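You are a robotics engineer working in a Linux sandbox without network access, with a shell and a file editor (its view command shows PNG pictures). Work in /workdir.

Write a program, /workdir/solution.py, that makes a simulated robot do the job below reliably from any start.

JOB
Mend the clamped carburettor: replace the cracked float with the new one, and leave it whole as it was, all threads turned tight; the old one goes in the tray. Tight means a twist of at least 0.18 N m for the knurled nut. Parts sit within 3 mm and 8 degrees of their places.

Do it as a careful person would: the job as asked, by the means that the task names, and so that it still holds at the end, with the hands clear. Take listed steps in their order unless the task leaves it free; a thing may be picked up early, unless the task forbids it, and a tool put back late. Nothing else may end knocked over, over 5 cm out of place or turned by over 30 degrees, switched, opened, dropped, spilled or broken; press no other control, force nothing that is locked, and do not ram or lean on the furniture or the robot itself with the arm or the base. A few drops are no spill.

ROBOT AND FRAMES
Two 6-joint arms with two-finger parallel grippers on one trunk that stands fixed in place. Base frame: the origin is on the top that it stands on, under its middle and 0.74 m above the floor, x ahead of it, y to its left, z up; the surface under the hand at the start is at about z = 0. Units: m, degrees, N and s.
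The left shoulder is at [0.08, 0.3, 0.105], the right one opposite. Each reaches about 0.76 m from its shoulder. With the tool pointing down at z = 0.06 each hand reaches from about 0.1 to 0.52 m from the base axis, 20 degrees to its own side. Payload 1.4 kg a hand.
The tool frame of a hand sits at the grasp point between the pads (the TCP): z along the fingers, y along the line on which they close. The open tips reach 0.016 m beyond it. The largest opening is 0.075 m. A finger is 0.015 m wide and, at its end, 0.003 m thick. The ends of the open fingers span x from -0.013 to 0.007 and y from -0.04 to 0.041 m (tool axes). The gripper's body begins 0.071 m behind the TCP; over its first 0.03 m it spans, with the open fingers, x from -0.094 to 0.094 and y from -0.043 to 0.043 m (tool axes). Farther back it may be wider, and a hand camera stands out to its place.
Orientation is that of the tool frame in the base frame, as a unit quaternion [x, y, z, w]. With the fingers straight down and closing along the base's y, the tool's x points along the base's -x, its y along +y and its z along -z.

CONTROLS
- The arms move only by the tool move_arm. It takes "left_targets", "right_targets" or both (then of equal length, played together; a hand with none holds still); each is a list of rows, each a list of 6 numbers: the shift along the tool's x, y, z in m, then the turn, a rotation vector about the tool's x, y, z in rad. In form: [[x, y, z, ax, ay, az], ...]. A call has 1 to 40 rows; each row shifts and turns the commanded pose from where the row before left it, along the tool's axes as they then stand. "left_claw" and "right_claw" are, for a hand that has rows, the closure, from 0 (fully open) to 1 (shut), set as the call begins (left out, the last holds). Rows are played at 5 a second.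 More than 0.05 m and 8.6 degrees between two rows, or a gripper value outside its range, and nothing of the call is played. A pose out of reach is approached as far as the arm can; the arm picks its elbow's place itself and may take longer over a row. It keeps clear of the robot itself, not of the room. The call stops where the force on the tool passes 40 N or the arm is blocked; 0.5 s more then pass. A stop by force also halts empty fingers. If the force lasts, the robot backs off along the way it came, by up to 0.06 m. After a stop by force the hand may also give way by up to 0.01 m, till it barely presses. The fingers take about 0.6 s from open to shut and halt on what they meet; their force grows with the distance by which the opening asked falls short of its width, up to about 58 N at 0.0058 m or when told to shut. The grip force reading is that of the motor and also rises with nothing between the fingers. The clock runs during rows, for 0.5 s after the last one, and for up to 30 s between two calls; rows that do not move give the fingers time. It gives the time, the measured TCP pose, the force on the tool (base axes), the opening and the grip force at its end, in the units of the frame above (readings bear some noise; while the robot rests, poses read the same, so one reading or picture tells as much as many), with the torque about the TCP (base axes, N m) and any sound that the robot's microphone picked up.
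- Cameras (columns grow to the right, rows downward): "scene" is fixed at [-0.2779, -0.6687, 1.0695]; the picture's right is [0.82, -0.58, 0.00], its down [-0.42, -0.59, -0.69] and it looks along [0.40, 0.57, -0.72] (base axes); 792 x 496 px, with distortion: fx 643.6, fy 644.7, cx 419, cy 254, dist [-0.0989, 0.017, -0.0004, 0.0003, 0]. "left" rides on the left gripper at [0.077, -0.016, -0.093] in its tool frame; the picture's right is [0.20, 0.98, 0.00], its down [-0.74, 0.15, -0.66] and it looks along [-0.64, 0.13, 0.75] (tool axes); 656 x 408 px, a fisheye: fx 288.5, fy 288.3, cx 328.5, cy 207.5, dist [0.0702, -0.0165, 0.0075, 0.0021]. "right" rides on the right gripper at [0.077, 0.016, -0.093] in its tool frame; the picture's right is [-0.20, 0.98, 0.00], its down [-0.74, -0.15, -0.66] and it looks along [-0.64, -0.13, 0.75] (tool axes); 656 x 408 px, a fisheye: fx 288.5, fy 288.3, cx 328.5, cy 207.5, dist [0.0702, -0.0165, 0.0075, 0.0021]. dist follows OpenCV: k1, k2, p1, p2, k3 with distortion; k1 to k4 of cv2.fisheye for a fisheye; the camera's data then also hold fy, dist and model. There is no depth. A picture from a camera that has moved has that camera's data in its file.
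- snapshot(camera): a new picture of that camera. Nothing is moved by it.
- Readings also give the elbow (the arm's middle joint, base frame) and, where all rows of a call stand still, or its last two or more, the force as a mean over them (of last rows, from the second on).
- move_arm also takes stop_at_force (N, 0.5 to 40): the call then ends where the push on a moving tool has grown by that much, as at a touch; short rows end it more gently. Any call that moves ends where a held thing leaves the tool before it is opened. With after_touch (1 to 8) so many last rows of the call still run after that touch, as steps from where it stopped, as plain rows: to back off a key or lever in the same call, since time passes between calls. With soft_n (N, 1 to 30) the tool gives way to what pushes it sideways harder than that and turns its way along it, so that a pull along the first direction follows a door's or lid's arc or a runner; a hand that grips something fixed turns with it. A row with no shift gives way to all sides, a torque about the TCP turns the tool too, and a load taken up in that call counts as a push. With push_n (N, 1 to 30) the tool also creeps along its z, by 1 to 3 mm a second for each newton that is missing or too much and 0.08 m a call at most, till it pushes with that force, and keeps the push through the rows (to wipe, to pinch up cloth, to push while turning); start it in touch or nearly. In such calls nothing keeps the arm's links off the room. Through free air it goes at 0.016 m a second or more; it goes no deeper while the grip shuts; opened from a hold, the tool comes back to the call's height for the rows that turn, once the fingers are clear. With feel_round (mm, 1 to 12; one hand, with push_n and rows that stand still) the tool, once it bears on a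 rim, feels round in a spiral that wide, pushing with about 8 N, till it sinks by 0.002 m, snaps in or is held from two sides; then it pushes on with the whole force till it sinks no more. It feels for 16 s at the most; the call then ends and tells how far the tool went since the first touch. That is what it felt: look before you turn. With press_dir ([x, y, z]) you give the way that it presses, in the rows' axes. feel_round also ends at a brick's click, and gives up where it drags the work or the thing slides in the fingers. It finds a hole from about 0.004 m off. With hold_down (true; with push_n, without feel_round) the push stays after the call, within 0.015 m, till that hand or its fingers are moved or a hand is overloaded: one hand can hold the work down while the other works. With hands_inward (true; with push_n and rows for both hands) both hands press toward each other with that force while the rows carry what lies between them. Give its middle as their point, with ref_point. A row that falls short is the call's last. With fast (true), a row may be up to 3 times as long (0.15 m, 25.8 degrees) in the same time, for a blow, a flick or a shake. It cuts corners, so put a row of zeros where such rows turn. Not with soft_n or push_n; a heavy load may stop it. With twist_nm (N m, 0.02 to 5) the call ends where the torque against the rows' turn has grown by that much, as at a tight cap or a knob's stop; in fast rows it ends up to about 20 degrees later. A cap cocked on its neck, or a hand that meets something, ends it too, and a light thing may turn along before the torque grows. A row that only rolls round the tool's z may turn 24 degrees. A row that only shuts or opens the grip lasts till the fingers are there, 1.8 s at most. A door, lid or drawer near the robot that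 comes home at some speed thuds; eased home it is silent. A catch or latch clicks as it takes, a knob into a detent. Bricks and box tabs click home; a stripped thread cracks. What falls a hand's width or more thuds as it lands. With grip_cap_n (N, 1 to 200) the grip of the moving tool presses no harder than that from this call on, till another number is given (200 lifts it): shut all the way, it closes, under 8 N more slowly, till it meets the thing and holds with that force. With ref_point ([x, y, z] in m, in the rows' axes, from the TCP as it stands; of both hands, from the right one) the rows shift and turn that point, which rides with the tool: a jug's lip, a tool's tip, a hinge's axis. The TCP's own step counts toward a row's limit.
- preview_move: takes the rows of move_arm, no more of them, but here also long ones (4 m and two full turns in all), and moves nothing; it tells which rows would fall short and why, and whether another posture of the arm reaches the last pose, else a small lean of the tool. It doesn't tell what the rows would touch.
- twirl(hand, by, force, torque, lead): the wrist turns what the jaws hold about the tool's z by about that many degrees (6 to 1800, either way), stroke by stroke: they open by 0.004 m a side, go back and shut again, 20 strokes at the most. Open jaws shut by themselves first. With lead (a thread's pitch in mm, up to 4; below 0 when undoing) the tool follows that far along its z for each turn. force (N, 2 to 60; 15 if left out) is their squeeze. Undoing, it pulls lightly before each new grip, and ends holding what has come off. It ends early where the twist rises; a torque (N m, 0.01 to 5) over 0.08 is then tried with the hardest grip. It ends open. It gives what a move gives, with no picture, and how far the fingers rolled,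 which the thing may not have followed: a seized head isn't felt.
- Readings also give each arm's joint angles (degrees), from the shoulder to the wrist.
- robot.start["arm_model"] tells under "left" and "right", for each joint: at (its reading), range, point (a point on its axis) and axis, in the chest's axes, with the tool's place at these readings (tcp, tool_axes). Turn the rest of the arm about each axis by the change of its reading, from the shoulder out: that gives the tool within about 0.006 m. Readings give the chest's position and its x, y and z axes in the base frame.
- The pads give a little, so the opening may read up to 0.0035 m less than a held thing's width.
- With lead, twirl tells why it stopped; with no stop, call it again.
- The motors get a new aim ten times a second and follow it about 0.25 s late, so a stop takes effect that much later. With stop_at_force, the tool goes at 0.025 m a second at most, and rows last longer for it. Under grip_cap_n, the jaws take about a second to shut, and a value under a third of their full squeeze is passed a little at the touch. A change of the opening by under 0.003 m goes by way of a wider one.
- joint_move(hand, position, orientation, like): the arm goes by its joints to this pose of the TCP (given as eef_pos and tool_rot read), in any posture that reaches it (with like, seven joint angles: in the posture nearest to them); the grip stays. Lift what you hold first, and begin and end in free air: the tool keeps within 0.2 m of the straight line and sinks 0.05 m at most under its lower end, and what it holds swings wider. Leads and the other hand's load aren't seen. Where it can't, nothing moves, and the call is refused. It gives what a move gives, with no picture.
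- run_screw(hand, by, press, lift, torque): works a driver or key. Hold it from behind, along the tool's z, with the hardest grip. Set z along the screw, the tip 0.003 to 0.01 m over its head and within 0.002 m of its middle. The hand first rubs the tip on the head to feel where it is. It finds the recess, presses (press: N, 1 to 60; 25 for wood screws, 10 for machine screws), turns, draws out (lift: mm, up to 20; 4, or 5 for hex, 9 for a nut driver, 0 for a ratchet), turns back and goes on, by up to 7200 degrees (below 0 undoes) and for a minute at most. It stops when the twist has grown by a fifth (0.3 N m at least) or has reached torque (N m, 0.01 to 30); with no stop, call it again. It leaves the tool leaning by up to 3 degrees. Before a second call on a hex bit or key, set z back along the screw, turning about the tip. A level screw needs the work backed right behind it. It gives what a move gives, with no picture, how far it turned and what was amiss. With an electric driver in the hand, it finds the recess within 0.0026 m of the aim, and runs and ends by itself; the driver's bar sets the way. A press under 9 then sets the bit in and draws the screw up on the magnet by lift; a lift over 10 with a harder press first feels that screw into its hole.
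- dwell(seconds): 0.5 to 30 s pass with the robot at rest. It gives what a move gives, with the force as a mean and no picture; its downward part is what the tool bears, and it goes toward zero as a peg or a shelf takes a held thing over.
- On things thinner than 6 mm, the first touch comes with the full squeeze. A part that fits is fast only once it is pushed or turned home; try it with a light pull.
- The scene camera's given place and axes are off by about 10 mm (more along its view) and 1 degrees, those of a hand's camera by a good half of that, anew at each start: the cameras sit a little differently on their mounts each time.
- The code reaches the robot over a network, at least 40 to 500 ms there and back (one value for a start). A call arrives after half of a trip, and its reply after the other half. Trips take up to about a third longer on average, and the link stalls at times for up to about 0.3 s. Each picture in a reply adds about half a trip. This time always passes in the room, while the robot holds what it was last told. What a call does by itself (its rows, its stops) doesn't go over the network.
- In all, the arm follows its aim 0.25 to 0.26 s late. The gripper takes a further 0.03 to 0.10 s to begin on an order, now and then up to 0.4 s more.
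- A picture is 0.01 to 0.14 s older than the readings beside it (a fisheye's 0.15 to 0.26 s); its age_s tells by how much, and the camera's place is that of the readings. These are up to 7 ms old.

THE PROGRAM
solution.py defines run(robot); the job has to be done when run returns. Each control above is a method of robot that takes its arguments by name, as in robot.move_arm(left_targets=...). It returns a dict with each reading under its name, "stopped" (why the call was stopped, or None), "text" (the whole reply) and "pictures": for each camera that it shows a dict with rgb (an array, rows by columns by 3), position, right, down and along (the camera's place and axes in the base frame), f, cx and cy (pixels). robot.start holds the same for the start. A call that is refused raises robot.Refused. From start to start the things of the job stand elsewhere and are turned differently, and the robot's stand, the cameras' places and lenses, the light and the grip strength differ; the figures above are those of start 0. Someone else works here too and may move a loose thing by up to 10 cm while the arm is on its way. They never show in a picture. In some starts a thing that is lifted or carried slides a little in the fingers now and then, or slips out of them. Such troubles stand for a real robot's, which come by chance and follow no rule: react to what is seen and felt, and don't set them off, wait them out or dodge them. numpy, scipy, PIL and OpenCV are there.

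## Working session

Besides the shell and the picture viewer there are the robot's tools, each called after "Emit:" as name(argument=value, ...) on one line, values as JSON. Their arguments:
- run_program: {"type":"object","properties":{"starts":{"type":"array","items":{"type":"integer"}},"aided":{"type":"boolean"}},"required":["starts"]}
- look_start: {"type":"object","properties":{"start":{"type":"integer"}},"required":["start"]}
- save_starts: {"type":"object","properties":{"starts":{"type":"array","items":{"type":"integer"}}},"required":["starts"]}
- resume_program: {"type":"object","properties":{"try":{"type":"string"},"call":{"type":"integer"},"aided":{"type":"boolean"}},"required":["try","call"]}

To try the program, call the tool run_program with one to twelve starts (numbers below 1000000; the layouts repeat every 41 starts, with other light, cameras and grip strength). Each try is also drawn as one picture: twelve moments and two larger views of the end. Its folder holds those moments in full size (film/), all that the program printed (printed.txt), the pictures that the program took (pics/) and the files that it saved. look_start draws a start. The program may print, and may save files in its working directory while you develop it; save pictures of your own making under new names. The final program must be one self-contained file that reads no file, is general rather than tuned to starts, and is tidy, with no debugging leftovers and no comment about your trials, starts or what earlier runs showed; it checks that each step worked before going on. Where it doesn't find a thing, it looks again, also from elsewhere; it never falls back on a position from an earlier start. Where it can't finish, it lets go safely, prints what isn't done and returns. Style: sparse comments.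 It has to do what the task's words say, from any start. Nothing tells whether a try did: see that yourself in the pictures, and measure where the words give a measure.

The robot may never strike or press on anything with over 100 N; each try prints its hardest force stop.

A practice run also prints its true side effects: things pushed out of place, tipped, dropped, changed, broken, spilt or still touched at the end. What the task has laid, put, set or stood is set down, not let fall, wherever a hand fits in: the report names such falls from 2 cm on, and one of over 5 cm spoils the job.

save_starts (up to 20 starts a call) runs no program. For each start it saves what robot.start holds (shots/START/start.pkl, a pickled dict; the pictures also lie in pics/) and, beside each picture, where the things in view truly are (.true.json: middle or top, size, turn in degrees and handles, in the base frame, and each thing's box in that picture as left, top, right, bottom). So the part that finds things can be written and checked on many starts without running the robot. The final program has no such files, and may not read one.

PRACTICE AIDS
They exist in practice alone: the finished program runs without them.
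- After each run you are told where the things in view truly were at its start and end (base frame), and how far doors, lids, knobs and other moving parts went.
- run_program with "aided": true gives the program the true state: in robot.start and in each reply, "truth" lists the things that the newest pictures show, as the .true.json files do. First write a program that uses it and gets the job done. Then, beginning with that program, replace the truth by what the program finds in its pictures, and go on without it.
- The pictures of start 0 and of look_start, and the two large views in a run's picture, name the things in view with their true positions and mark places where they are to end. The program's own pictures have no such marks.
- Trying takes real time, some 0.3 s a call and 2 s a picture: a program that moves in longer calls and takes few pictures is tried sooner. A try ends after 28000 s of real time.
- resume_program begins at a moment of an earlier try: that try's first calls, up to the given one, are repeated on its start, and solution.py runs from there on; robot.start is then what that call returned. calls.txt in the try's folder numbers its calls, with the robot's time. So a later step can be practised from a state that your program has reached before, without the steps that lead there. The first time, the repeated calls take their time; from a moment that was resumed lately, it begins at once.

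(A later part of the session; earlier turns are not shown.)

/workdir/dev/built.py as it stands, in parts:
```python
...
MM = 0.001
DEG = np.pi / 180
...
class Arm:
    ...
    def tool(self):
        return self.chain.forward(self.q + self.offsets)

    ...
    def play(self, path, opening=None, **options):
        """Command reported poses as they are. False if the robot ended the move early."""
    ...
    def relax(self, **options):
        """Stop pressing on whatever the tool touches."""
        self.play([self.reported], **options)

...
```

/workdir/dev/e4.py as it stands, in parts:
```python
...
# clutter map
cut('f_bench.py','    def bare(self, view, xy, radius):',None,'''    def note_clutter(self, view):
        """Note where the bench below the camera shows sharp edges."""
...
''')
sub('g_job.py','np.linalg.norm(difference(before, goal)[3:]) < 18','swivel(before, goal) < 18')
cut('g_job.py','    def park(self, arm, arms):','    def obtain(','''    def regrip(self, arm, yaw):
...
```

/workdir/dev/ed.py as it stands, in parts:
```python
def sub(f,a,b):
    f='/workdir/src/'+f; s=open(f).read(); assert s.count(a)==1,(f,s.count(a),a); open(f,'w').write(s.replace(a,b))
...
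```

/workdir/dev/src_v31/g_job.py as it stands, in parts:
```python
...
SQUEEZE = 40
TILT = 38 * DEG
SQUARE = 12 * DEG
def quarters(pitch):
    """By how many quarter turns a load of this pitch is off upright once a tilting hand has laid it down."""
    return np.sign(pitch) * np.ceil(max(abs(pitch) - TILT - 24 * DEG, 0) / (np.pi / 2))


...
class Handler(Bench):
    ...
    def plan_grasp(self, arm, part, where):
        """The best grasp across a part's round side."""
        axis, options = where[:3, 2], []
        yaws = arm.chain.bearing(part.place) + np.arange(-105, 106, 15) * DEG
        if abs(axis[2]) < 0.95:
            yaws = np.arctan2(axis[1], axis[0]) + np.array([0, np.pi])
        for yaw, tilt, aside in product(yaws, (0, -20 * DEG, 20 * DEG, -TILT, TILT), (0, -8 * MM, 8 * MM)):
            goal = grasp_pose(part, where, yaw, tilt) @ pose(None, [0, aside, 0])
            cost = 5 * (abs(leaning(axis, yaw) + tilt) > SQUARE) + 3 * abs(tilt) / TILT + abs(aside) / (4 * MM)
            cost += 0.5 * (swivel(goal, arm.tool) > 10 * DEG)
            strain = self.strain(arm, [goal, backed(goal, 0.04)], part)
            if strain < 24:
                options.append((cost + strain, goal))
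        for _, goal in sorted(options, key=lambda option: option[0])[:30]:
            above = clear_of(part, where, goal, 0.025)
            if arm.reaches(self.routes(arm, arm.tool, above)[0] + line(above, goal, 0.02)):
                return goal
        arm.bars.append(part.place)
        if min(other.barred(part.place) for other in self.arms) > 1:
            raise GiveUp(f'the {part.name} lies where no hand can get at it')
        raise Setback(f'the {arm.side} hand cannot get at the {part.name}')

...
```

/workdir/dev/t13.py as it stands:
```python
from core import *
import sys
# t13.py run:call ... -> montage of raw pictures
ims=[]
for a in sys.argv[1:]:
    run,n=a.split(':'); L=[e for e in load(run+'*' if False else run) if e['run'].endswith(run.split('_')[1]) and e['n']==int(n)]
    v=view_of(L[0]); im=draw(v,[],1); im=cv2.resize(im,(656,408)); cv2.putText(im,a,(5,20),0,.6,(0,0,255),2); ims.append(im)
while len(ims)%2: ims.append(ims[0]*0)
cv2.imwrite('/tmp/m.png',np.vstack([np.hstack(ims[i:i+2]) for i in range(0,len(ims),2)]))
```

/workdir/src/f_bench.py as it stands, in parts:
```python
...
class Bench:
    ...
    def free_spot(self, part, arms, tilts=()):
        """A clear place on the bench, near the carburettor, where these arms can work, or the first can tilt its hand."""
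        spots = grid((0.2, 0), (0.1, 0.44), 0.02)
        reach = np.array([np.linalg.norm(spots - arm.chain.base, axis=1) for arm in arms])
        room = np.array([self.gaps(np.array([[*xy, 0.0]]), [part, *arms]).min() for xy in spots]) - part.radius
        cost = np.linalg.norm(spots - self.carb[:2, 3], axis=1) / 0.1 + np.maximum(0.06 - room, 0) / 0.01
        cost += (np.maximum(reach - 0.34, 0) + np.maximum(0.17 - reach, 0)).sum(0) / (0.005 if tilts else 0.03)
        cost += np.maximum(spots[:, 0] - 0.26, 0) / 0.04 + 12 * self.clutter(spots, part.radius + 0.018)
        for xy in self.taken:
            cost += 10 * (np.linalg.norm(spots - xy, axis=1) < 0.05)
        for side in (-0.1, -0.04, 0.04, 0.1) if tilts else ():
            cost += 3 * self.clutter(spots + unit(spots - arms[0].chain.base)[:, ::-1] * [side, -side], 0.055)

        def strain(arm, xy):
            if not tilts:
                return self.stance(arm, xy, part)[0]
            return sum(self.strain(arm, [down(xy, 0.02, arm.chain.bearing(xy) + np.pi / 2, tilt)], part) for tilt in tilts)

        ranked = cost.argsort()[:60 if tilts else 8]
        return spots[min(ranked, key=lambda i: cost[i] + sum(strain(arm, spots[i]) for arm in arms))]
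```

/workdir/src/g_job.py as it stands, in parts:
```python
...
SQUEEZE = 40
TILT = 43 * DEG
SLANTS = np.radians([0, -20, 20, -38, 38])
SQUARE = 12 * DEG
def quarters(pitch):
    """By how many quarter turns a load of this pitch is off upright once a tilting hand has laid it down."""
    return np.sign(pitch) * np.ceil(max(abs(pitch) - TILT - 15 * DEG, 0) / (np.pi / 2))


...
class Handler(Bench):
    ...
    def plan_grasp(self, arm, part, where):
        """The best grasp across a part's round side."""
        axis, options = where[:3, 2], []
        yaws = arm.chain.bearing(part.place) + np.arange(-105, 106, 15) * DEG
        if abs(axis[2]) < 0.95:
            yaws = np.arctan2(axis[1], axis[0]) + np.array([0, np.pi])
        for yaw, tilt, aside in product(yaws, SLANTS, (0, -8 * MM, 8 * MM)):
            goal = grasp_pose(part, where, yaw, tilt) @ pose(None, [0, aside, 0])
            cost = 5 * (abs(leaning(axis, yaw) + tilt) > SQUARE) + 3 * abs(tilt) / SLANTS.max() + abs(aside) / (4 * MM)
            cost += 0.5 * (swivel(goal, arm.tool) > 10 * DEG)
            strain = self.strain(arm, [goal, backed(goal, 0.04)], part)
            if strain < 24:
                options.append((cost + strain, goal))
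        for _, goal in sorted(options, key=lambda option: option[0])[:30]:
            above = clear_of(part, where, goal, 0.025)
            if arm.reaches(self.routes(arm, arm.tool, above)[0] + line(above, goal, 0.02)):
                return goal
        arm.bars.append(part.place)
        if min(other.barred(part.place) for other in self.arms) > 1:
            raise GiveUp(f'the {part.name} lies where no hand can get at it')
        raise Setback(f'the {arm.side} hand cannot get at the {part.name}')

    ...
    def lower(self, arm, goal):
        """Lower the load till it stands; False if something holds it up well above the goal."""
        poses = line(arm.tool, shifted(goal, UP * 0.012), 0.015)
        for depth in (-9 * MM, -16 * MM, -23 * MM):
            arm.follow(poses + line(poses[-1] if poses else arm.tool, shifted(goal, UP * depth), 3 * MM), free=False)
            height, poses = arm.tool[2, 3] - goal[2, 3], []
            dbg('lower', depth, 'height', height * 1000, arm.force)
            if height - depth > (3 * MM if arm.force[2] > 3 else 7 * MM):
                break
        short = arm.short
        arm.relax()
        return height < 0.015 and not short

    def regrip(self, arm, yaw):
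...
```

```bash
cd /workdir; for s in 76 66; do echo == $s; grep -E '####|regrip|>>>|lower|park|shut|plan|grasp' runs/034_start$s/dbg.txt | awk '/FLIP/{f=1} f' | cut -c1-190 | head -70; done
```

```text
== 76
[77 192] #### FLIP nut
[81 197] plan nut -30.735 0.0 [ 0. -0.  1.]
[87 208] grasp nut miss [ 0.59  0.25 -0.12] [ 0.6  0.8 -0.3]
[88 210] shut nut 0.025
[91 214] park nut [0.24 0.3 ] pitch 179.732
[94 225] lower -0.009 height -1.207 [-0.9  0.6 11.2]
[98 232] regrip nut 180.0 (array([-0.96, -3.73, -1.02]), np.float64(-0.9999984315073505)) [1.21 2.06 7.43] [1.5 2.2 5.9]
[99 236] grasp nut miss [3.26 5.8  7.03] [ 0.6  6.8 12.2]
[100 239] shut nut 0.025
[104 249] lower -0.009 height 0.755 [-1.1 -2.2  9.9]
[108 256] regrip nut 90.0 (array([-11.19,  -8.36,   0.46]), np.float64(-0.997143655438552)) [-1.43  2.19  4.92] [0.3 1.1 2.8]
[109 261] grasp nut miss [7.83 8.83 2.8 ] [ 2.6  3.7 10.7]
[110 263] shut nut 0.025
[114 274] lower -0.009 height -1.808 [-0.2 -1.3  6.6]
[121 285] plan nut -49.043 0.0 [ 0.  0. -1.]
[127 303] grasp nut miss [-0.17 -0.39 -0.64] [-0.2 -0.8 -1. ]
[128 306] shut nut 0.025
[131 311] park nut [0.24 0.3 ] pitch 179.233
[134 321] lower -0.009 height -2.203 [-0.7  0.4  9.9]
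[138 328] regrip nut 180.0 (array([-0.32, -1.99,  3.16]), np.float64(0.999906857788368)) [-0.52  0.52  7.22] [1.3 3.2 5.1]
[139 332] grasp nut miss [-0.2   2.22  3.97] [0.6 4.2 9.5]
[140 334] shut nut 0.025
[144 344] lower -0.009 height 0.491 [-0.2 -3.3 10.5]
[148 352] regrip nut 90.0 (array([11.59, -5.66, -1.58]), np.float64(-0.9996871185372851)) [-1.31  1.54  3.95] [0.3 1.6 2.8]
[149 356] grasp nut miss [-2.75  3.24  3.56] [-1.1  1.8  7.9]
[150 359] shut nut 0.025
[154 369] lower -0.009 height -0.958 [-1.2 -2.7 12.3]
[161 381] plan nut -2.098 0.0 [ 0. -0.  1.]
[165 390] plan nut 42.524 0.0 [-0. -0.  1.]
[171 403] grasp nut miss [ 0.27 -0.17  0.19] [0.9 0.2 1.1]
[172 406] shut nut 0.025
[178 414] park nut [0.24 0.2 ] pitch -0.039
[179 420] lower -0.009 height 0.269 [ 3.  -0.1 10.5]
[181 423] #### RESULT nut calls 77 181 secs 231 [1]
[181 423] #### FLIP cup
[185 428] plan cup -71.046 0.0 [ 0.02 -0.02  1.  ]
[191 439] grasp cup miss [-0.46 -0.94  1.32] [-0.1  1.3  0.9]
[192 441] shut cup 0.051
[195 447] park cup [0.2 0.4] pitch 180.774
[198 451] park cup [0.2 0.4] pitch 180.19
[201 462] lower -0.009 height -3.346 [0.6 0.2 8.2]
[205 470] regrip cup 180.0 (array([ 0.69, -3.22, -6.68]), np.float64(0.9999579184820954)) [-2.56  2.82  8.19] [-0.7  5.1  7.3]
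[206 475] grasp cup miss [-3.26  4.15 13.39] [-0.7  6.1 17.4]
[208 478] >>> Trying again: the fingers missed the cup.
[212 485] plan cup 82.621 0.0 [-0.   -0.01  1.  ]
[218 506] grasp cup miss [-0.6   0.35 -0.34] [0.4 0.8 1.1]
[219 508] shut cup 0.051
[225 520] park cup [0.16 0.  ] pitch -0.056
[226 526] lower -0.009 height 1.019 [ 0.6 -2.5  7.1]
[228 528] #### RESULT cup calls 181 228 secs 105 [1]
[228 528] >>> FINISHED
== 66
[188 429] #### FLIP nut
[192 434] plan nut -7.927 0.0 [0. 0. 1.]
[198 444] grasp nut miss [-0.37 -0.38 -0.96] [ 0.7  1.  -0.1]
[199 446] shut nut 0.025
[202 451] park nut [ 0.3  -0.44] pitch 180.48
[205 457] park nut [ 0.3  -0.44] pitch 180.719
[208 467] lower -0.009 height 2.055 [ 1.  -0.1 10.2]
[212 474] regrip nut 180.0 (array([ 1.24, -0.72, -3.05]), np.float64(-0.9999847710577302)) [ 4.4  -2.83 20.84] [-0.3  0.1  8.8]
[213 479] grasp nut miss [ 2.96 -2.81 20.3 ] [ 0.1  0.7 12.7]
[215 482] >>> Trying again: the fingers missed the nut.
[219 488] plan nut -30.653 0.0 [0. 0. 1.]
[225 502] grasp nut miss [ 0.08 -1.51  1.25] [0.8 0.1 0.9]
[226 504] shut nut 0.025
[228 507] #### RESULT nut calls 188 228 secs 78 FAIL the nut slipped from the fingers
[228 507] #### FLIP cup
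[235 514] plan cup -41.159 0.0 [ 0. -0.  1.]
[241 525] grasp cup miss [-0.21  0.81 -0.22] [-0.5 -0.4  0.3]
[242 531] shut cup 0.061
[244 534] >>> Trying again: the fingers missed the cup.
[248 537] plan cup -84.955 0.0 [ 0. -0.  1.]
[254 549] grasp cup miss [-0.03  0.58 -0.2 ] [-0.4  0.6 -0.4]
[255 551] shut cup 0.05
[258 557] park cup [ 0.2 -0.4] pitch 180.56
[261 567] lower -0.009 height -1.92 [-0.1  1.1  9. ]
[265 574] regrip cup 180.0 (array([-0.43, -2.88, -2.85]), np.float64(0.9997132450364531)) [3.99 2.14 9.87] [3.1 2.2 6.3]
[266 579] grasp cup miss [ 4.3   4.24 10.82] [ 3.4  1.4 13.4]
[268 583] >>> Trying again: the fingers missed the cup.
[272 589] plan cup -82.109 0.0 [-0.01  0.01  1.  ]
[278 607] grasp cup miss [ 1.02 -0.94  0.08] [-0.4 -0.8  0.7]
[279 609] shut cup 0.05
[285 617] park cup [ 0.24 -0.34] pitch -0.877
[286 620] >>> Trying again: the cup slipped from the fingers.
[293 628] plan cup -12.728 0.0 [-0.    0.02  1.  ]
[299 644] grasp cup miss [-0.06  0.77  3.46] [-0.2  0.9  5.6]
[300 646] shut cup 0.05
[303 650] park cup [ 0.24 -0.34] pitch -1.053
[304 655] lower -0.009 height -0.958 [ 0.3 -0.6  8.2]
[306 657] #### RESULT cup calls 228 306 secs 150 [2]
[306 657] >>> FINISHED
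```

```bash
cd /workdir; for s in 032_start65 032_start77; do echo == $s; grep -E '####|regrip|>>>|grasp' runs/$s/dbg.txt | awk '/FLIP/{f=1} f' | cut -c1-190 | grep -A1 -E 'regrip|RESULT' | grep -v '^--' | head -40; done; cd dev; timeout 100 python t13.py 034_start76:205 034_start66:212 034_start66:265 034_start76:108
```

```text
== 032_start65
[105 249] regrip nut -180.0 0.519 0.496 [0.2  1.9  1.16] [1.09 0.06 3.06] [ 0.  -0.4 -0.4]
[106 251] grasp nut miss [ 0.97 -1.13  0.16] [ 0.5 -0.8 -0.9]
[132 308] regrip nut -180.0 0.627 0.631 [0.84 2.69 0.89] [ 0.41 -0.14  4.38] [-0.3  0.2 -0.9]
[133 311] grasp nut miss [-0.91 -1.18  0.02] [ 0.4  0.2 -0.4]
[142 329] regrip nut -90.0 0.851 0.66 [ 2.97 10.54 -3.87] [-0.43  0.07  4.17] [ 0.   1.7 -0.1]
[143 332] grasp nut miss [ 1.36 -0.75  0.24] [0.9 1.  0.6]
[206 454] #### RESULT nut calls 79 206 secs 251 [2]
[206 454] #### FLIP cup
[227 495] regrip cup 180.0 0.49 0.61 [-0.34  0.77 -6.2 ] [ 1.23 -1.29  5.58] [-0.6  1.1  0.2]
[228 498] grasp cup miss [-0.52 -0.65  1.81] [-0.7  0.5  0.3]
[237 516] regrip cup 90.0 0.587 0.586 [ -2.39 -10.55  -4.49] [1.25 0.24 4.81] [-0.1  0.4 -0.4]
[238 520] grasp cup miss [ 0.15 -0.6   1.37] [-1.1  0.8 -0.3]
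[267 580] regrip cup -180.0 0.686 0.445 [-2.63  1.48 -4.44] [0.83 1.28 5.24] [ 0.1 -1.1 -0.2]
[268 583] grasp cup miss [ 1.07  1.98 -0.34] [0.3 0.5 0.4]
[277 602] regrip cup -90.0 0.249 0.029 [ 4.01 -3.42 -1.77] [0.9 1.9 5. ] [-0.6  0.2 -1. ]
[278 605] grasp cup miss [ 0.92  1.15 -0.47] [-0.4  0.  -2. ]
[299 648] #### RESULT cup calls 206 299 secs 195 FAIL the cup slipped from the fingers
[299 648] >>> FINISHED
== 032_start77
[104 222] regrip nut -180.0 0.553 0.567 [0.66 3.36 1.35] [-1.08  0.89  3.25] [ 0.2 -0.6 -0.6]
[105 224] grasp nut miss [ 0.05 -0.12  0.16] [0.4 0.6 0.5]
[114 242] regrip nut -90.0 0.955 0.785 [-0.2   7.5  -2.73] [-0.81  0.58  3.83] [-0.5 -0.3  0.6]
[115 244] grasp nut miss [ 1.75 -1.36  1.26] [ 0.  -0.2 -0.2]
[144 302] regrip nut -180.0 0.621 0.621 [1.15 3.88 0.91] [-1.06  0.28  6.1 ] [ 0.5 -0.1 -0.7]
[145 304] grasp nut miss [-0.56 -0.22  0.92] [-0.3  0.4 -1.2]
[154 322] regrip nut -90.0 0.895 0.703 [-0.75  6.15 -2.01] [-1.19 -0.65  4.8 ] [ 0.1 -0.3 -0.6]
[155 324] grasp nut miss [ 0.18 -0.98  0.35] [ 0.9  0.3 -1.1]
[202 414] #### RESULT nut calls 75 202 secs 239 [1]
[202 414] #### FLIP cup
[223 452] regrip cup -180.0 0.598 0.589 [-0.19  0.58 -1.8 ] [1.62 0.15 4.18] [-1.6 -0.5  0.5]
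[224 455] grasp cup miss [-0.33 -0.21 -0.83] [-0.1  0.5  1.8]
[233 472] regrip cup -90.0 0.561 0.497 [ 7.36 -2.83  2.89] [ 0.31 -0.34  3.6 ] [0.6 0.9 0. ]
[234 474] grasp cup miss [0.81 0.56 0.64] [ 0.  -0.4  0.2]
[263 536] regrip cup -180.0 0.755 0.623 [ 1.89 -3.93  2.93] [1.23 0.58 4.79] [ 0.4 -0.2  0.5]
[264 538] grasp cup miss [ 0.26 -1.03 -1.17] [1.7 0.1 0.6]
[273 555] regrip cup -90.0 0.508 0.47 [-7.89  1.35  3.69] [-0.08 -0.35  3.58] [ 0.4  0.9 -1. ]
[274 558] grasp cup miss [ 0.5  -0.4   0.14] [0.4 0.4 0. ]
[302 612] #### RESULT cup calls 202 302 secs 199 [1]
[302 612] >>> FINISHED
```

View /tmp/m.png

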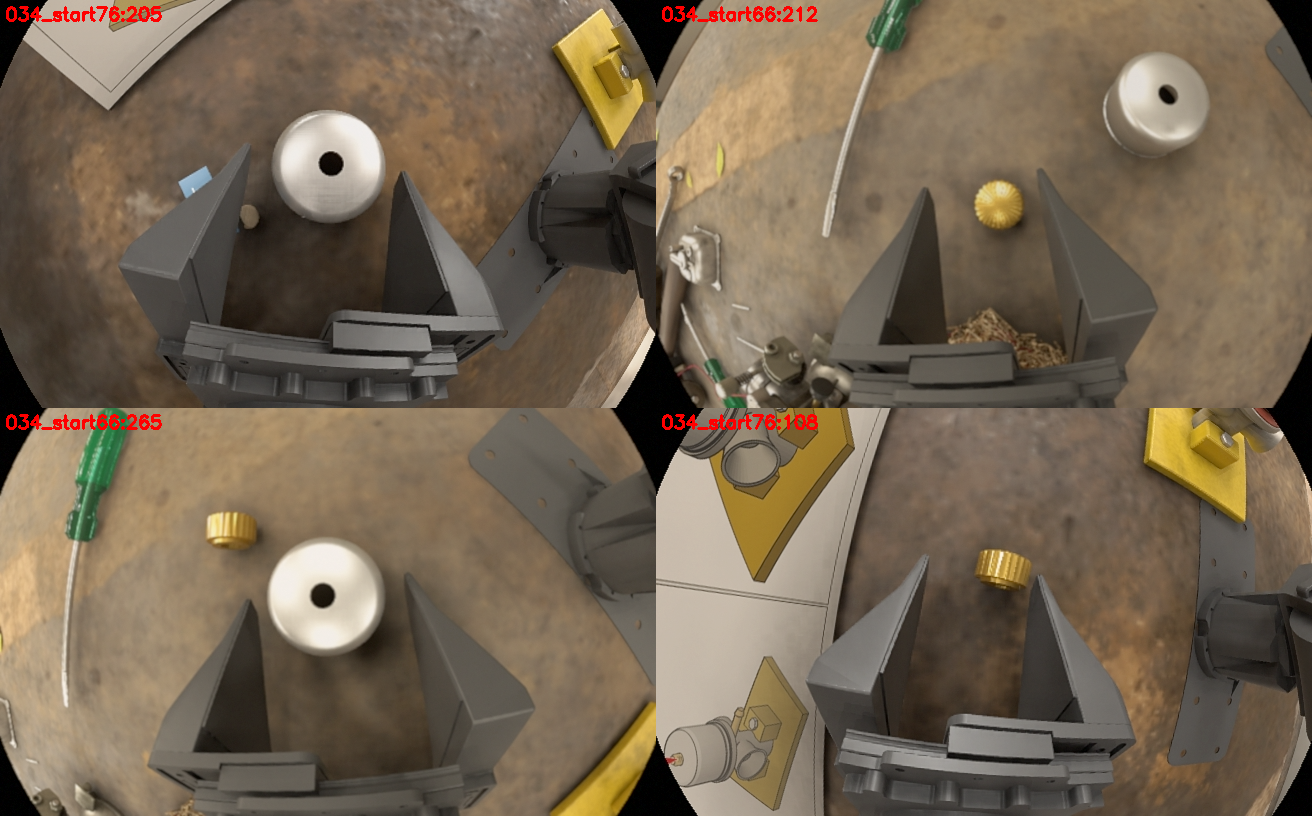

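```bash
cd /workdir/dev; python - <<'E'
from ed import *
sub('g_job.py','TILT = 43 * DEG\nSLANTS = np.radians([0, -20, 20, -38, 38])','TILT = 38 * DEG')
sub('g_job.py','abs(pitch) - TILT - 15 * DEG','abs(pitch) - TILT - 24 * DEG')
sub('g_job.py','product(yaws, SLANTS, (0, -8 * MM, 8 * MM))','product(yaws, (0, -20 * DEG, 20 * DEG, -TILT, TILT), (0, -8 * MM, 8 * MM))')
sub('g_job.py','3 * abs(tilt) / SLANTS.max()','3 * abs(tilt) / TILT')
sub('g_job.py','''        short = arm.short
        arm.relax()
        return height < 0.015 and not short
''','''        landed = height < 0.015 and not arm.short
        if landed and quarters(arm.pitch):
            # A slack grip lets a load that stands on its edge settle flat.
            arm.play([arm.command] * 3, opening=0, grip_cap_n=4)
            dbg('settled', (arm.tool[2, 3] - goal[2, 3]) * 1000, arm.force, arm.width)
        arm.relax()
        return landed
''')
sub('f_bench.py','''        for side in (-0.1, -0.04, 0.04, 0.1) if tilts else ():
            cost += 3 * self.clutter''','''        for side in (-0.12, -0.05, 0.05, 0.12) if tilts else ():
            cost += 5 * self.clutter''')
E
cd ..; dev/build.sh ', stop=3, extra=harness.flips(("cup",))' 'harness.QUIET=True'
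```

```text
(no output)
```

Emit:
run_program(starts=[76,77], aided=true)

```text
start 76: the program ran to its end; ended at 423 s after 180 calls; force stops 0; side effects: none; picture: runs/035_start76/film.png
truly, at the start (base frame, m): clamped carburettor middle [0.091, 0.145, 0.053], turned -98.0 degrees; new float middle [0.196, 0.103, 0.011], turned 135.0 degrees; float cup middle [0.091, 0.145, 0.083], turned -98.0 degrees; knurled nut middle [0.091, 0.145, 0.107], turned -98.0 degrees; choke knob middle [0.448, -0.318, 0.054], slid to 0.0 (shut 0.0, open 0.013); pilot jet middle [0.495, -0.315, 0.083], turned -70.0 degrees; carburettor leaflet middle [0.411, 0.254, 0.133], turned -91.0 degrees; idle screw middle [0.483, -0.352, 0.079], turned to 180.0 degrees (shut 0.0, open 540.0); throttle lever middle [0.47, -0.343, 0.047], turned to -0.0 degrees (shut 0.0, open 75.0); oily cotton waste middle [0.367, -0.234, 0.016]; stripped carburettor middle [0.493, -0.308, 0.046], turned -70.0 degrees; bowl screw middle [0.51, -0.189, 0.003], turned 72.0 degrees; bowl screw middle [0.56, -0.237, 0.003], turned 9.0 degrees; twin float middle [0.554, -0.201, 0.009], turned -67.0 degrees; plunger nut middle [0.528, -0.164, 0.006], turned -125.0 degrees; pebble middle [0.212, 0.447, 0.002], turned -40.0 degrees
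truly, at the end (base frame, m): clamped carburettor middle [0.091, 0.145, 0.053], turned -98.0 degrees; new float middle [0.196, 0.103, 0.011], turned 135.0 degrees; float cup middle [0.158, -0.007, 0.017], turned 71.0 degrees; knurled nut middle [0.241, 0.189, 0.008], turned 33.0 degrees; cracked float middle [0.091, 0.144, 0.077], turned -98.0 degrees; scrap top [0.247, -0.124, 0.004], turned -175.0 degrees; tray middle [0.247, -0.124, 0.012], turned -175.0 degrees; big screwdriver middle [0.307, -0.461, 0.013], turned 33.0 degrees; oily cotton waste middle [0.367, -0.234, 0.016]; choke knob middle [0.448, -0.318, 0.054], slid to 0.0 (shut 0.0, open 0.013); throttle lever middle [0.47, -0.343, 0.047], turned to -0.0 degrees (shut 0.0, open 75.0); idle screw middle [0.483, -0.352, 0.079], turned to 180.0 degrees (shut 0.0, open 540.0); pilot jet middle [0.495, -0.315, 0.083], turned -70.0 degrees; stripped carburettor middle [0.493, -0.308, 0.046], turned -70.0 degrees; carburettor leaflet middle [0.411, 0.254, 0.133], turned -91.0 degrees; fallen leaf middle [0.484, -0.552, 0.001], turned -120.0 degrees
truly, parts that move: choke knob slides from 0 (shut) to 13 (open) mm: 0 at the start, 0 to 0 on the way, 0 at the end; idle screw turns from 0 (shut) to 540 (open) degrees: 180 at the start, 180 to 180 on the way, 180 at the end; throttle lever turns from 0 (shut) to 75 (open) degrees: -0 at the start, -0 to -0 on the way, -0 at the end
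[180] FINISHED
real 389.14355850219727 robot 422.4

start 77: the program ran to its end; ended at 694 s after 284 calls; force stops 0; side effects: none; picture: runs/035_start77/film.png
truly, at the start (base frame, m): clamped carburettor middle [0.21, 0.124, 0.053], turned -137.0 degrees; new float middle [0.228, -0.003, 0.011], turned -134.0 degrees; float cup middle [0.21, 0.124, 0.083], turned -137.0 degrees; knurled nut middle [0.21, 0.124, 0.107], turned -137.0 degrees; scrap top [0.213, -0.138, 0.004], turned -55.0 degrees; idle screw middle [0.483, -0.252, 0.079], turned to 180.0 degrees (shut 0.0, open 540.0); choke knob middle [0.448, -0.218, 0.054], slid to 0.0 (shut 0.0, open 0.013); throttle lever middle [0.47, -0.243, 0.047], turned to -0.0 degrees (shut 0.0, open 75.0); carburettor leaflet middle [0.414, 0.37, 0.133], turned -88.0 degrees; stripped carburettor middle [0.493, -0.208, 0.046], turned -70.0 degrees; oily cotton waste middle [0.367, -0.134, 0.016]; jet needle middle [0.57, -0.289, 0.001], turned -44.0 degrees; big screwdriver middle [0.307, -0.361, 0.013], turned 33.0 degrees; fallen leaf middle [0.484, -0.452, 0.001], turned -120.0 degrees; float bowl middle [0.572, -0.396, 0.02], turned -48.0 degrees; bowl screw middle [0.51, -0.089, 0.003], turned 72.0 degrees
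truly, at the end (base frame, m): clamped carburettor middle [0.21, 0.124, 0.053], turned -137.0 degrees; new float middle [0.228, -0.003, 0.011], turned -134.0 degrees; float cup middle [0.212, 0.418, 0.017], turned -1.0 degrees; knurled nut middle [0.119, -0.024, 0.008], turned -78.0 degrees; cracked float middle [0.21, 0.124, 0.077], turned -137.0 degrees; scrap top [0.213, -0.138, 0.004], turned -55.0 degrees; pebble middle [0.212, 0.547, 0.002], turned -40.0 degrees; sweet wrapper middle [0.233, 0.559, 0.0], its own corners [[0.211, 0.556, 0.0], [0.249, 0.545, 0.0], [0.255, 0.562, 0.0], [0.216, 0.574, 0.0]], 100% lying open; big screwdriver middle [0.307, -0.361, 0.013], turned 33.0 degrees; carburettor leaflet middle [0.414, 0.37, 0.133], turned -88.0 degrees; tray middle [0.213, -0.138, 0.012], turned -55.0 degrees; choke knob middle [0.448, -0.218, 0.054], slid to 0.0 (shut 0.0, open 0.013); fallen leaf middle [0.484, -0.452, 0.001], turned -120.0 degrees; idle screw middle [0.483, -0.252, 0.079], turned to 180.0 degrees (shut 0.0, open 540.0); throttle lever middle [0.47, -0.243, 0.047], turned to -0.0 degrees (shut 0.0, open 75.0); oily cotton waste middle [0.367, -0.134, 0.016]
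truly, parts that move: idle screw turns from 0 (shut) to 540 (open) degrees: 180 at the start, 180 to 180 on the way, 180 at the end; choke knob slides from 0 (shut) to 13 (open) mm: 0 at the start, 0 to 0 on the way, 0 at the end; throttle lever turns from 0 (shut) to 75 (open) degrees: -0 at the start, -0 to -0 on the way, -0 at the end
[284] FINISHED
real 707.1504650115967 robot 693.4
```

```bash
cd /workdir; for s in 76 77; do echo == $s; grep -E '####|regrip|>>>|lower|park|settled|plan|grasp|truth' runs/035_start$s/dbg.txt | awk '/FLIP/{f=1} f' | sed -E 's/ (new|crack|tray|knurl)\[[^]]*\](T[0-9]+)?//g' | cut -c1-170 | head -60; done
```

```text
== 76
[77 191] #### FLIP cup
[80 195]   truth float[160, -2, 0]
[81 195] plan cup -70.985 0.0 [-0.    0.01  1.  ]
[84 199]   truth float[160, -2, 0]
[87 206] grasp cup miss [-0.4   0.93  1.29] [-0.1  1.1  0.8]
[91 214]   truth float[219, 362, 134]
[91 214] park cup [0.2  0.36] pitch 180.935
[94 225] lower -0.009 height -10.396 [1.3 1.4 0. ]
[95 226] lower -0.016 height -12.204 [-0.5  1.9  7.1]
[96 228] settled -12.215 [0.3 1.1 7. ] 0.051
[100 235]   truth float[206, 357, 0]
[100 235] regrip cup 180.0 (array([ 1.81, -8.27,  5.25]), np.float64(0.999788074924078)) [ 3.84  7.42 12.88] [ 1.6  5.8 11.2]
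[101 240] grasp cup miss [ 1.97 11.31  7.79] [-4.6 10.7 12.7]
[104 245]   truth float[209, 353, 22]
[106 252] lower -0.009 height 0.918 [ 2.2 -1.9 13. ]
[107 254] settled -2.962 [-1.  -0.8  3.9] 0.051
[111 261]   truth float[198, 337, -5]T90
[111 261] regrip cup 90.0 False [-0.93  0.73  2.13] [0.1 1.3 0.4]
[112 265] grasp cup miss [-0.54 -0.69 -1.78] [ 0.6 -1.8  0.6]
[115 272] >>> Trying again: the fingers missed the cup.
[118 278]   truth float[290, 307, 0]T180
[119 278] plan cup 2.652 20.0 [-0.01  0.   -1.  ]
[122 289]   truth float[290, 307, 0]T180
[125 297] grasp cup miss [ 0.87 -0.43 -0.05] [-0.3 -0.2  0.1]
[129 305]   truth float[161, 442, 120]T160
[129 305] park cup [0.2 0.4] pitch 200.292
[132 308]   truth float[202, 401, 120]T160
[132 308] park cup [0.2 0.4] pitch 200.347
[135 318] lower -0.009 height 1.161 [-0.2 -0.9 15.3]
[136 320] settled 0.177 [-0.3 -1.1 10.9] 0.051
[140 328]   truth float[205, 399, 0]T180
[140 328] regrip cup 180.0 (array([ 1.78, -6.22,  0.78]), np.float64(0.9993315359772431)) [-1.56  0.5   2.88] [-0.1  0.5  0.6]
[141 332] grasp cup miss [-0.61  1.83 -0.27] [0.4 1.4 1.2]
[144 336]   truth float[205, 398, 24]T179
[146 344] lower -0.009 height 3.434 [ 1.5 -1.9 12.9]
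[147 345] settled 0.135 [ 0.3 -0.2  7.5] 0.051
[151 352]   truth float[212, 388, -4]T90
[151 352] regrip cup 90.0 (array([  9.  , -16.81,  -0.3 ]), np.float64(0.9998929900682535)) [-1.98 -1.19  2.99] [0.5 0.8 0. ]
[152 358] grasp cup miss [-0.42 -0.89 -1.5 ] [-1.   1.  -0.9]
[155 363]   truth float[211, 388, 20]T90
[157 370] lower -0.009 height 2.506 [ 0.1 -2.  11.3]
[163 381]   truth float[202, 402, 0]
[164 381] plan cup 81.722 0.0 [-0.   -0.01  1.  ]
[167 394]   truth float[202, 402, 0]
[170 401] grasp cup miss [ 0.23  0.17 -0.6 ] [1.1 0.4 1.2]
[174 406]   truth float[202, 403, 126]T2
[177 415]   truth float[155, -6, 128]
[177 415] park cup [0.16 0.  ] pitch -0.629
[178 420] lower -0.009 height 1.865 [ 0.7 -1.2  7. ]
[180 422] #### RESULT cup calls 77 180 secs 231 [2]
[180 422] >>> FINISHED
== 77
[75 175] #### FLIP cup
[78 178]   truth float[210, 418, 0]
[79 178] plan cup 41.952 0.0 [ 0.01 -0.01  1.  ]
[82 182]   truth float[210, 418, 0]
[85 187] grasp cup miss [-0.55  0.05 -1.12] [ 0.1 -0.5  0.1]
[89 193]   truth float[233, 355, 129]
[89 193] park cup [0.22 0.34] pitch 181.238
[92 202] lower -0.009 height -0.141 [ 0.3  2.3 11.5]
[93 203] settled -1.964 [-0.5  0.   5.4] 0.051
[97 210]   truth float[232, 338, 0]
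[97 210] regrip cup 180.0 (array([-1.06, -2.22, -6.22]), np.float64(0.9998084639063279)) [0.95 1.41 3.62] [-0.4 -0.3  1. ]
[98 214] grasp cup miss [1.23 2.88 7.28] [-0.7  2.7 10.5]
[101 218]   truth float[233, 340, 24]T3
[103 225] lower -0.009 height 0.74 [ 0.8 -1.7 11.8]
[104 226] settled 0.675 [ 1.1 -1.4  7.7] 0.051
[108 233]   truth float[231, 318, -5]T90
[108 233] regrip cup 90.0 (array([ -0.5 , -21.66,  -2.15]), np.float64(-0.9999736420192531)) [0.35 2.33 3.61] [ 0.6 -0.6 -0.8]
[109 239] grasp cup miss [ 0.87  1.21 -1.69] [ 0.3 -1.2  0.5]
[112 243]   truth float[234, 319, 19]T90
[114 250] lower -0.009 height 1.804 [-0.2 -2.6 11.4]
[120 261]   truth float[237, 327, 0]T180
[121 261] plan cup 70.914 0.0 [-0.02  0.   -1.  ]
[124 273]   truth float[237, 327, 0]T180
[127 280] grasp cup miss [-0.44 -0.03 -0.52] [-1.  -0.1  0.5]
[131 287]   truth float[232, 335, 128]T178
[131 287] park cup [0.22 0.34] pitch 180.88
[134 296] lower -0.009 height -1.17 [-1.9  1.9 12.9]
[135 298] settled -2.849 [-0.6  0.3  5.8] 0.051
[139 304] regrip cup 180.0 (array([-0.2 , -3.71,  2.92]), np.float64(0.9984859402303023)) [0.43 1.28 4.78] [-0.7 -0.5  0.7]
[140 308] grasp cup miss [1.7  3.82 0.61] [0.2 2.2 2.3]
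[143 312]   truth float[233, 338, 23]T177
[145 318] lower -0.009 height 3.235 [-0.7 -2.6 14.8]
[146 320] settled -2.787 [ 0.  -1.   4.2] 0.051
[150 326]   truth float[234, 322, -10]T90
[150 326] regrip cup 90.0 False [0.45 2.05 2.99] [-1.3 -0.2  0.2]
[151 330] grasp cup miss [ 1.02  1.14 -1.59] [-0.4 -0.6  0.6]
[154 336] >>> Trying again: the fingers missed the cup.
[157 342]   truth float[282, 305, -10]T90
[163 356]   truth float[282, 305, -10]T90
[166 368]   truth float[282, 305, -10]T90
[169 383]   truth float[282, 305, -10]T90
[172 397]   truth float[282, 305, -10]T90
[177 417]   truth float[282, 305, -10]T90
[180 429]   truth float[282, 305, -10]T90
[183 442]   truth float[282, 305, -10]T90
[188 462]   truth float[282, 305, -10]T90
[191 476]   truth float[282, 305, -10]T90
[191 476] >>> Trying again: the cup was not where it had been.
[194 488]   truth float[282, 305, -10]T90
[195 488] plan cup 78.399 0.0 [0.2  0.98 0.01]
[198 501]   truth float[282, 305, -10]T90
[201 509] grasp cup miss [ 0.62  0.08 -0.04] [0.3 0.5 2.2]
[205 517]   truth float[209, 376, 114]T88
[205 517] park cup [0.2  0.38] pitch -89.278
[208 526] lower -0.009 height 2.807 [-2.2  0.  17.2]
[209 527] settled -2.939 [-0.3  0.5  9.9] 0.05
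[213 535]   truth float[214, 377, -10]T90
[213 535] regrip cup -90.0 False [1.79 0.66 2.86] [ 0.8  0.2 -0.2]
[214 541] grasp cup miss [ 3.28  0.62 -1.09] [-0.1 -0.4  0.4]
[217 544]   truth float[218, 379, 12]T90
```

```bash
cd /workdir/dev; timeout 100 python t13.py 035_start76:111 035_start77:150 035_start77:213 035_start77:108 035_start77:157 035_start77:163; cd ..; grep -E '^\[111 ' runs/035_start76/dbg.txt | grep -v -E '^\S+ \S+ merit' | cut -c1-170 | head -30; grep -E '^\[(150|213|157) ' runs/035_start77/dbg.txt | grep -E 'spot ' | awk '{if ($NF>0.25) print}' | cut -c1-170 | head -30
```

```text
[111 261]   truth new[196, 103, 0] float[198, 337, -5]T90 knurl[241, 189, 0] crack[91, 144, 66] tray[247, -124, 0]
[111 261] spot cup 0.29 -0.062 [0.2  0.21 0.32] 387 [201.64 328.18  -1.61] [-0.    0.01  1.  ] 0.194
[111 261] spot cup 0.29 -0.062 [0.23 0.21 0.2  0.34] 607 [201.1  332.    -0.55] [-0.    0.01 -1.  ] 0.201
[111 261] spot cup 0.29 -0.062 [0.35] 175 [202.44 333.47  18.42] [-0.54  0.84 -0.04] 0.345
[111 261] spot cup 0.29 -0.062 [0.27] 202 [203.58 340.72  37.83] [ 0.57 -0.82  0.03] 0.264
[111 261] spot cup 0.29 -0.062 [0.26] 176 [201.37 335.04  20.63] [ 0.9   0.44 -0.01] 0.277
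[111 261] spot cup 0.29 -0.062 [0.22] 174 [204.09 335.37  18.55] [ 0.84 -0.54  0.  ] 0.172
[111 261] spot cup 0.5 -0.02 [0.14 0.11 0.17] 412 [191.56 355.09   6.06] [0. 0. 1.] -0.146
[111 261] spot cup 0.5 -0.02 [0.14 0.08 0.13 0.05] 646 [193.68 356.56   5.71] [-0.  0. -1.] -0.175
[111 261] spot cup 0.5 -0.02 [0.18] 171 [192.79 357.96  21.61] [ 0.88 -0.47  0.  ] -0.152
[111 261] spot cup 0.5 -0.02 [0.14] 173 [193.33 356.39  24.09] [ 0.43  0.9  -0.01] -0.152
[111 261] spot cup 0.5 -0.02 [0.14] 176 [194.29 355.68  20.11] [-0.86  0.51 -0.  ] -0.115
[111 261] spot cup 0.5 -0.02 [0.22] 171 [195.04 355.91  15.83] [-1.   -0.06 -0.  ] -0.086
[111 261] spotted cup 0.53 False
[111 261] regrip cup 90.0 False [-0.93  0.73  2.13] [0.1 1.3 0.4]
[150 326] spot cup 0.34 -0.052 [0.33 0.2  0.34 0.16] 644 [219.17 319.61   5.31] [ 0.01 -0.   -1.  ] 0.263
[150 326] spot cup 0.34 -0.052 [0.43] 179 [221.65 321.2   17.93] [-0.08  1.   -0.03] 0.446
[150 326] spot cup 0.34 -0.052 [0.45] 182 [220.44 321.75  22.24] [ 0.16 -0.99  0.03] 0.482
[150 326] spot cup 0.34 -0.052 [0.39] 179 [221.36 321.91  19.86] [ 0.4  -0.92 -0.01] 0.38
[150 326] spot cup 0.34 -0.052 [0.42] 181 [220.68 321.71  20.65] [-0.41  0.91 -0.01] 0.408
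[157 342] spot cup 0.44 -0.032 [0.34 0.61 0.46] 225 [268.01 313.94  -3.22] [ 0.01 -0.    1.  ] 0.323
[157 342] spot cup 0.44 -0.032 [0.3  0.27 0.27 0.23] 361 [263.63 311.02   9.89] [ 0. -0. -1.] 0.263
[157 342] spot cup 0.44 -0.032 [0.4] 100 [257.01 315.89  20.12] [0.08 1.   0.01] 0.425
[157 342] spot cup 0.44 -0.032 [0.46] 97 [258.99 315.18  16.53] [-0.06 -1.   -0.  ] 0.444
[157 342] spot cup 0.44 -0.032 [0.4] 99 [256.17 316.86  18.72] [-0.27 -0.96 -0.02] 0.385
[157 342] spot cup 0.3 -0.059 [0.8] 40 [330.32 327.88  39.28] [-0.05  1.    0.  ] 0.535
[157 342] spot cup 0.3 -0.059 [0.7] 37 [338.09 328.21  26.39] [ 0.06 -1.   -0.01] 0.476
[157 342] spot cup 0.3 -0.159 [0.78] 40 [328.31 327.7   41.93] [-0.06  1.    0.  ] 0.523
[157 342] spot cup 0.3 -0.159 [0.69] 45 [330.25 320.58  37.63] [ 0.05 -1.   -0.  ] 0.259
[157 342] spot cup 0.3 -0.159 [0.56] 36 [356.03 329.95  17.33] [-0.56 -0.06 -0.83] 0.258
[157 342] spot cup 0.3 -0.159 [0.26 0.   0.7 ] 61 [359.07 332.13  23.14] [-0.39  0.18  0.9 ] 0.251
[157 342] spot cup 0.28 -0.065 [0.41 0.28 0.46] 198 [314.76 412.4   29.3 ] [ 0.94  0.34 -0.  ] 0.315
[157 342] spot cup 0.28 -0.065 [0.49 0.39 0.36] 186 [313.53 412.19  30.71] [ 0.99  0.16 -0.01] 0.341
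[157 342] spot cup 0.28 -0.065 [0.46 0.   0.48] 142 [314.65 413.88  24.55] [-0.96 -0.27 -0.01] 0.291
[157 342] spot cup 0.28 -0.165 [0.41 0.   0.52] 160 [317.77 412.77  28.46] [ 0.36 -0.42  0.83] 0.302
[157 342] spot cup 0.28 -0.165 [0.33 0.46 0.33] 237 [306.59 406.16  37.98] [-0.42  0.42 -0.81] 0.286
[213 535] spot cup 0.53 -0.014 [0.45] 128 [163.49 428.96  20.23] [-0. -0.  1.] 0.341
[213 535] spot cup 0.53 -0.014 [0.47 0.41 0.45 0.26] 622 [188.92 394.27  27.45] [-0.43  0.9   0.04] 0.483
[213 535] spot cup 0.53 -0.014 [0.6  0.16 0.46] 291 [151.17 443.8   16.55] [ 0.82 -0.57  0.04] 0.327
[213 535] spot cup 0.53 -0.014 [0.54 0.25 0.36] 544 [188.27 394.31  26.77] [-0.05  1.    0.  ] 0.447
[213 535] spot cup 0.53 -0.014 [0.47 0.48 0.52 0.12] 739 [197.79 382.92  32.14] [-0.8   0.6  -0.02] 0.461
[213 535] spot cup 0.3 -0.061 [0.39 0.18 0.22] 435 [186.79 396.57  17.96] [0.53 0.85 0.  ] 0.28
[213 535] spot cup 0.3 -0.061 [0.31] 185 [197.26 383.35  22.24] [-0.53 -0.85  0.  ] 0.29
[213 535] spot cup 0.3 -0.061 [0.37] 156 [183.86 402.81  18.25] [0.92 0.39 0.  ] 0.335
[213 535] spot cup 0.5 -0.02 [0.44] 128 [163.89 428.12   1.94] [ 0. -0.  1.] 0.258
```

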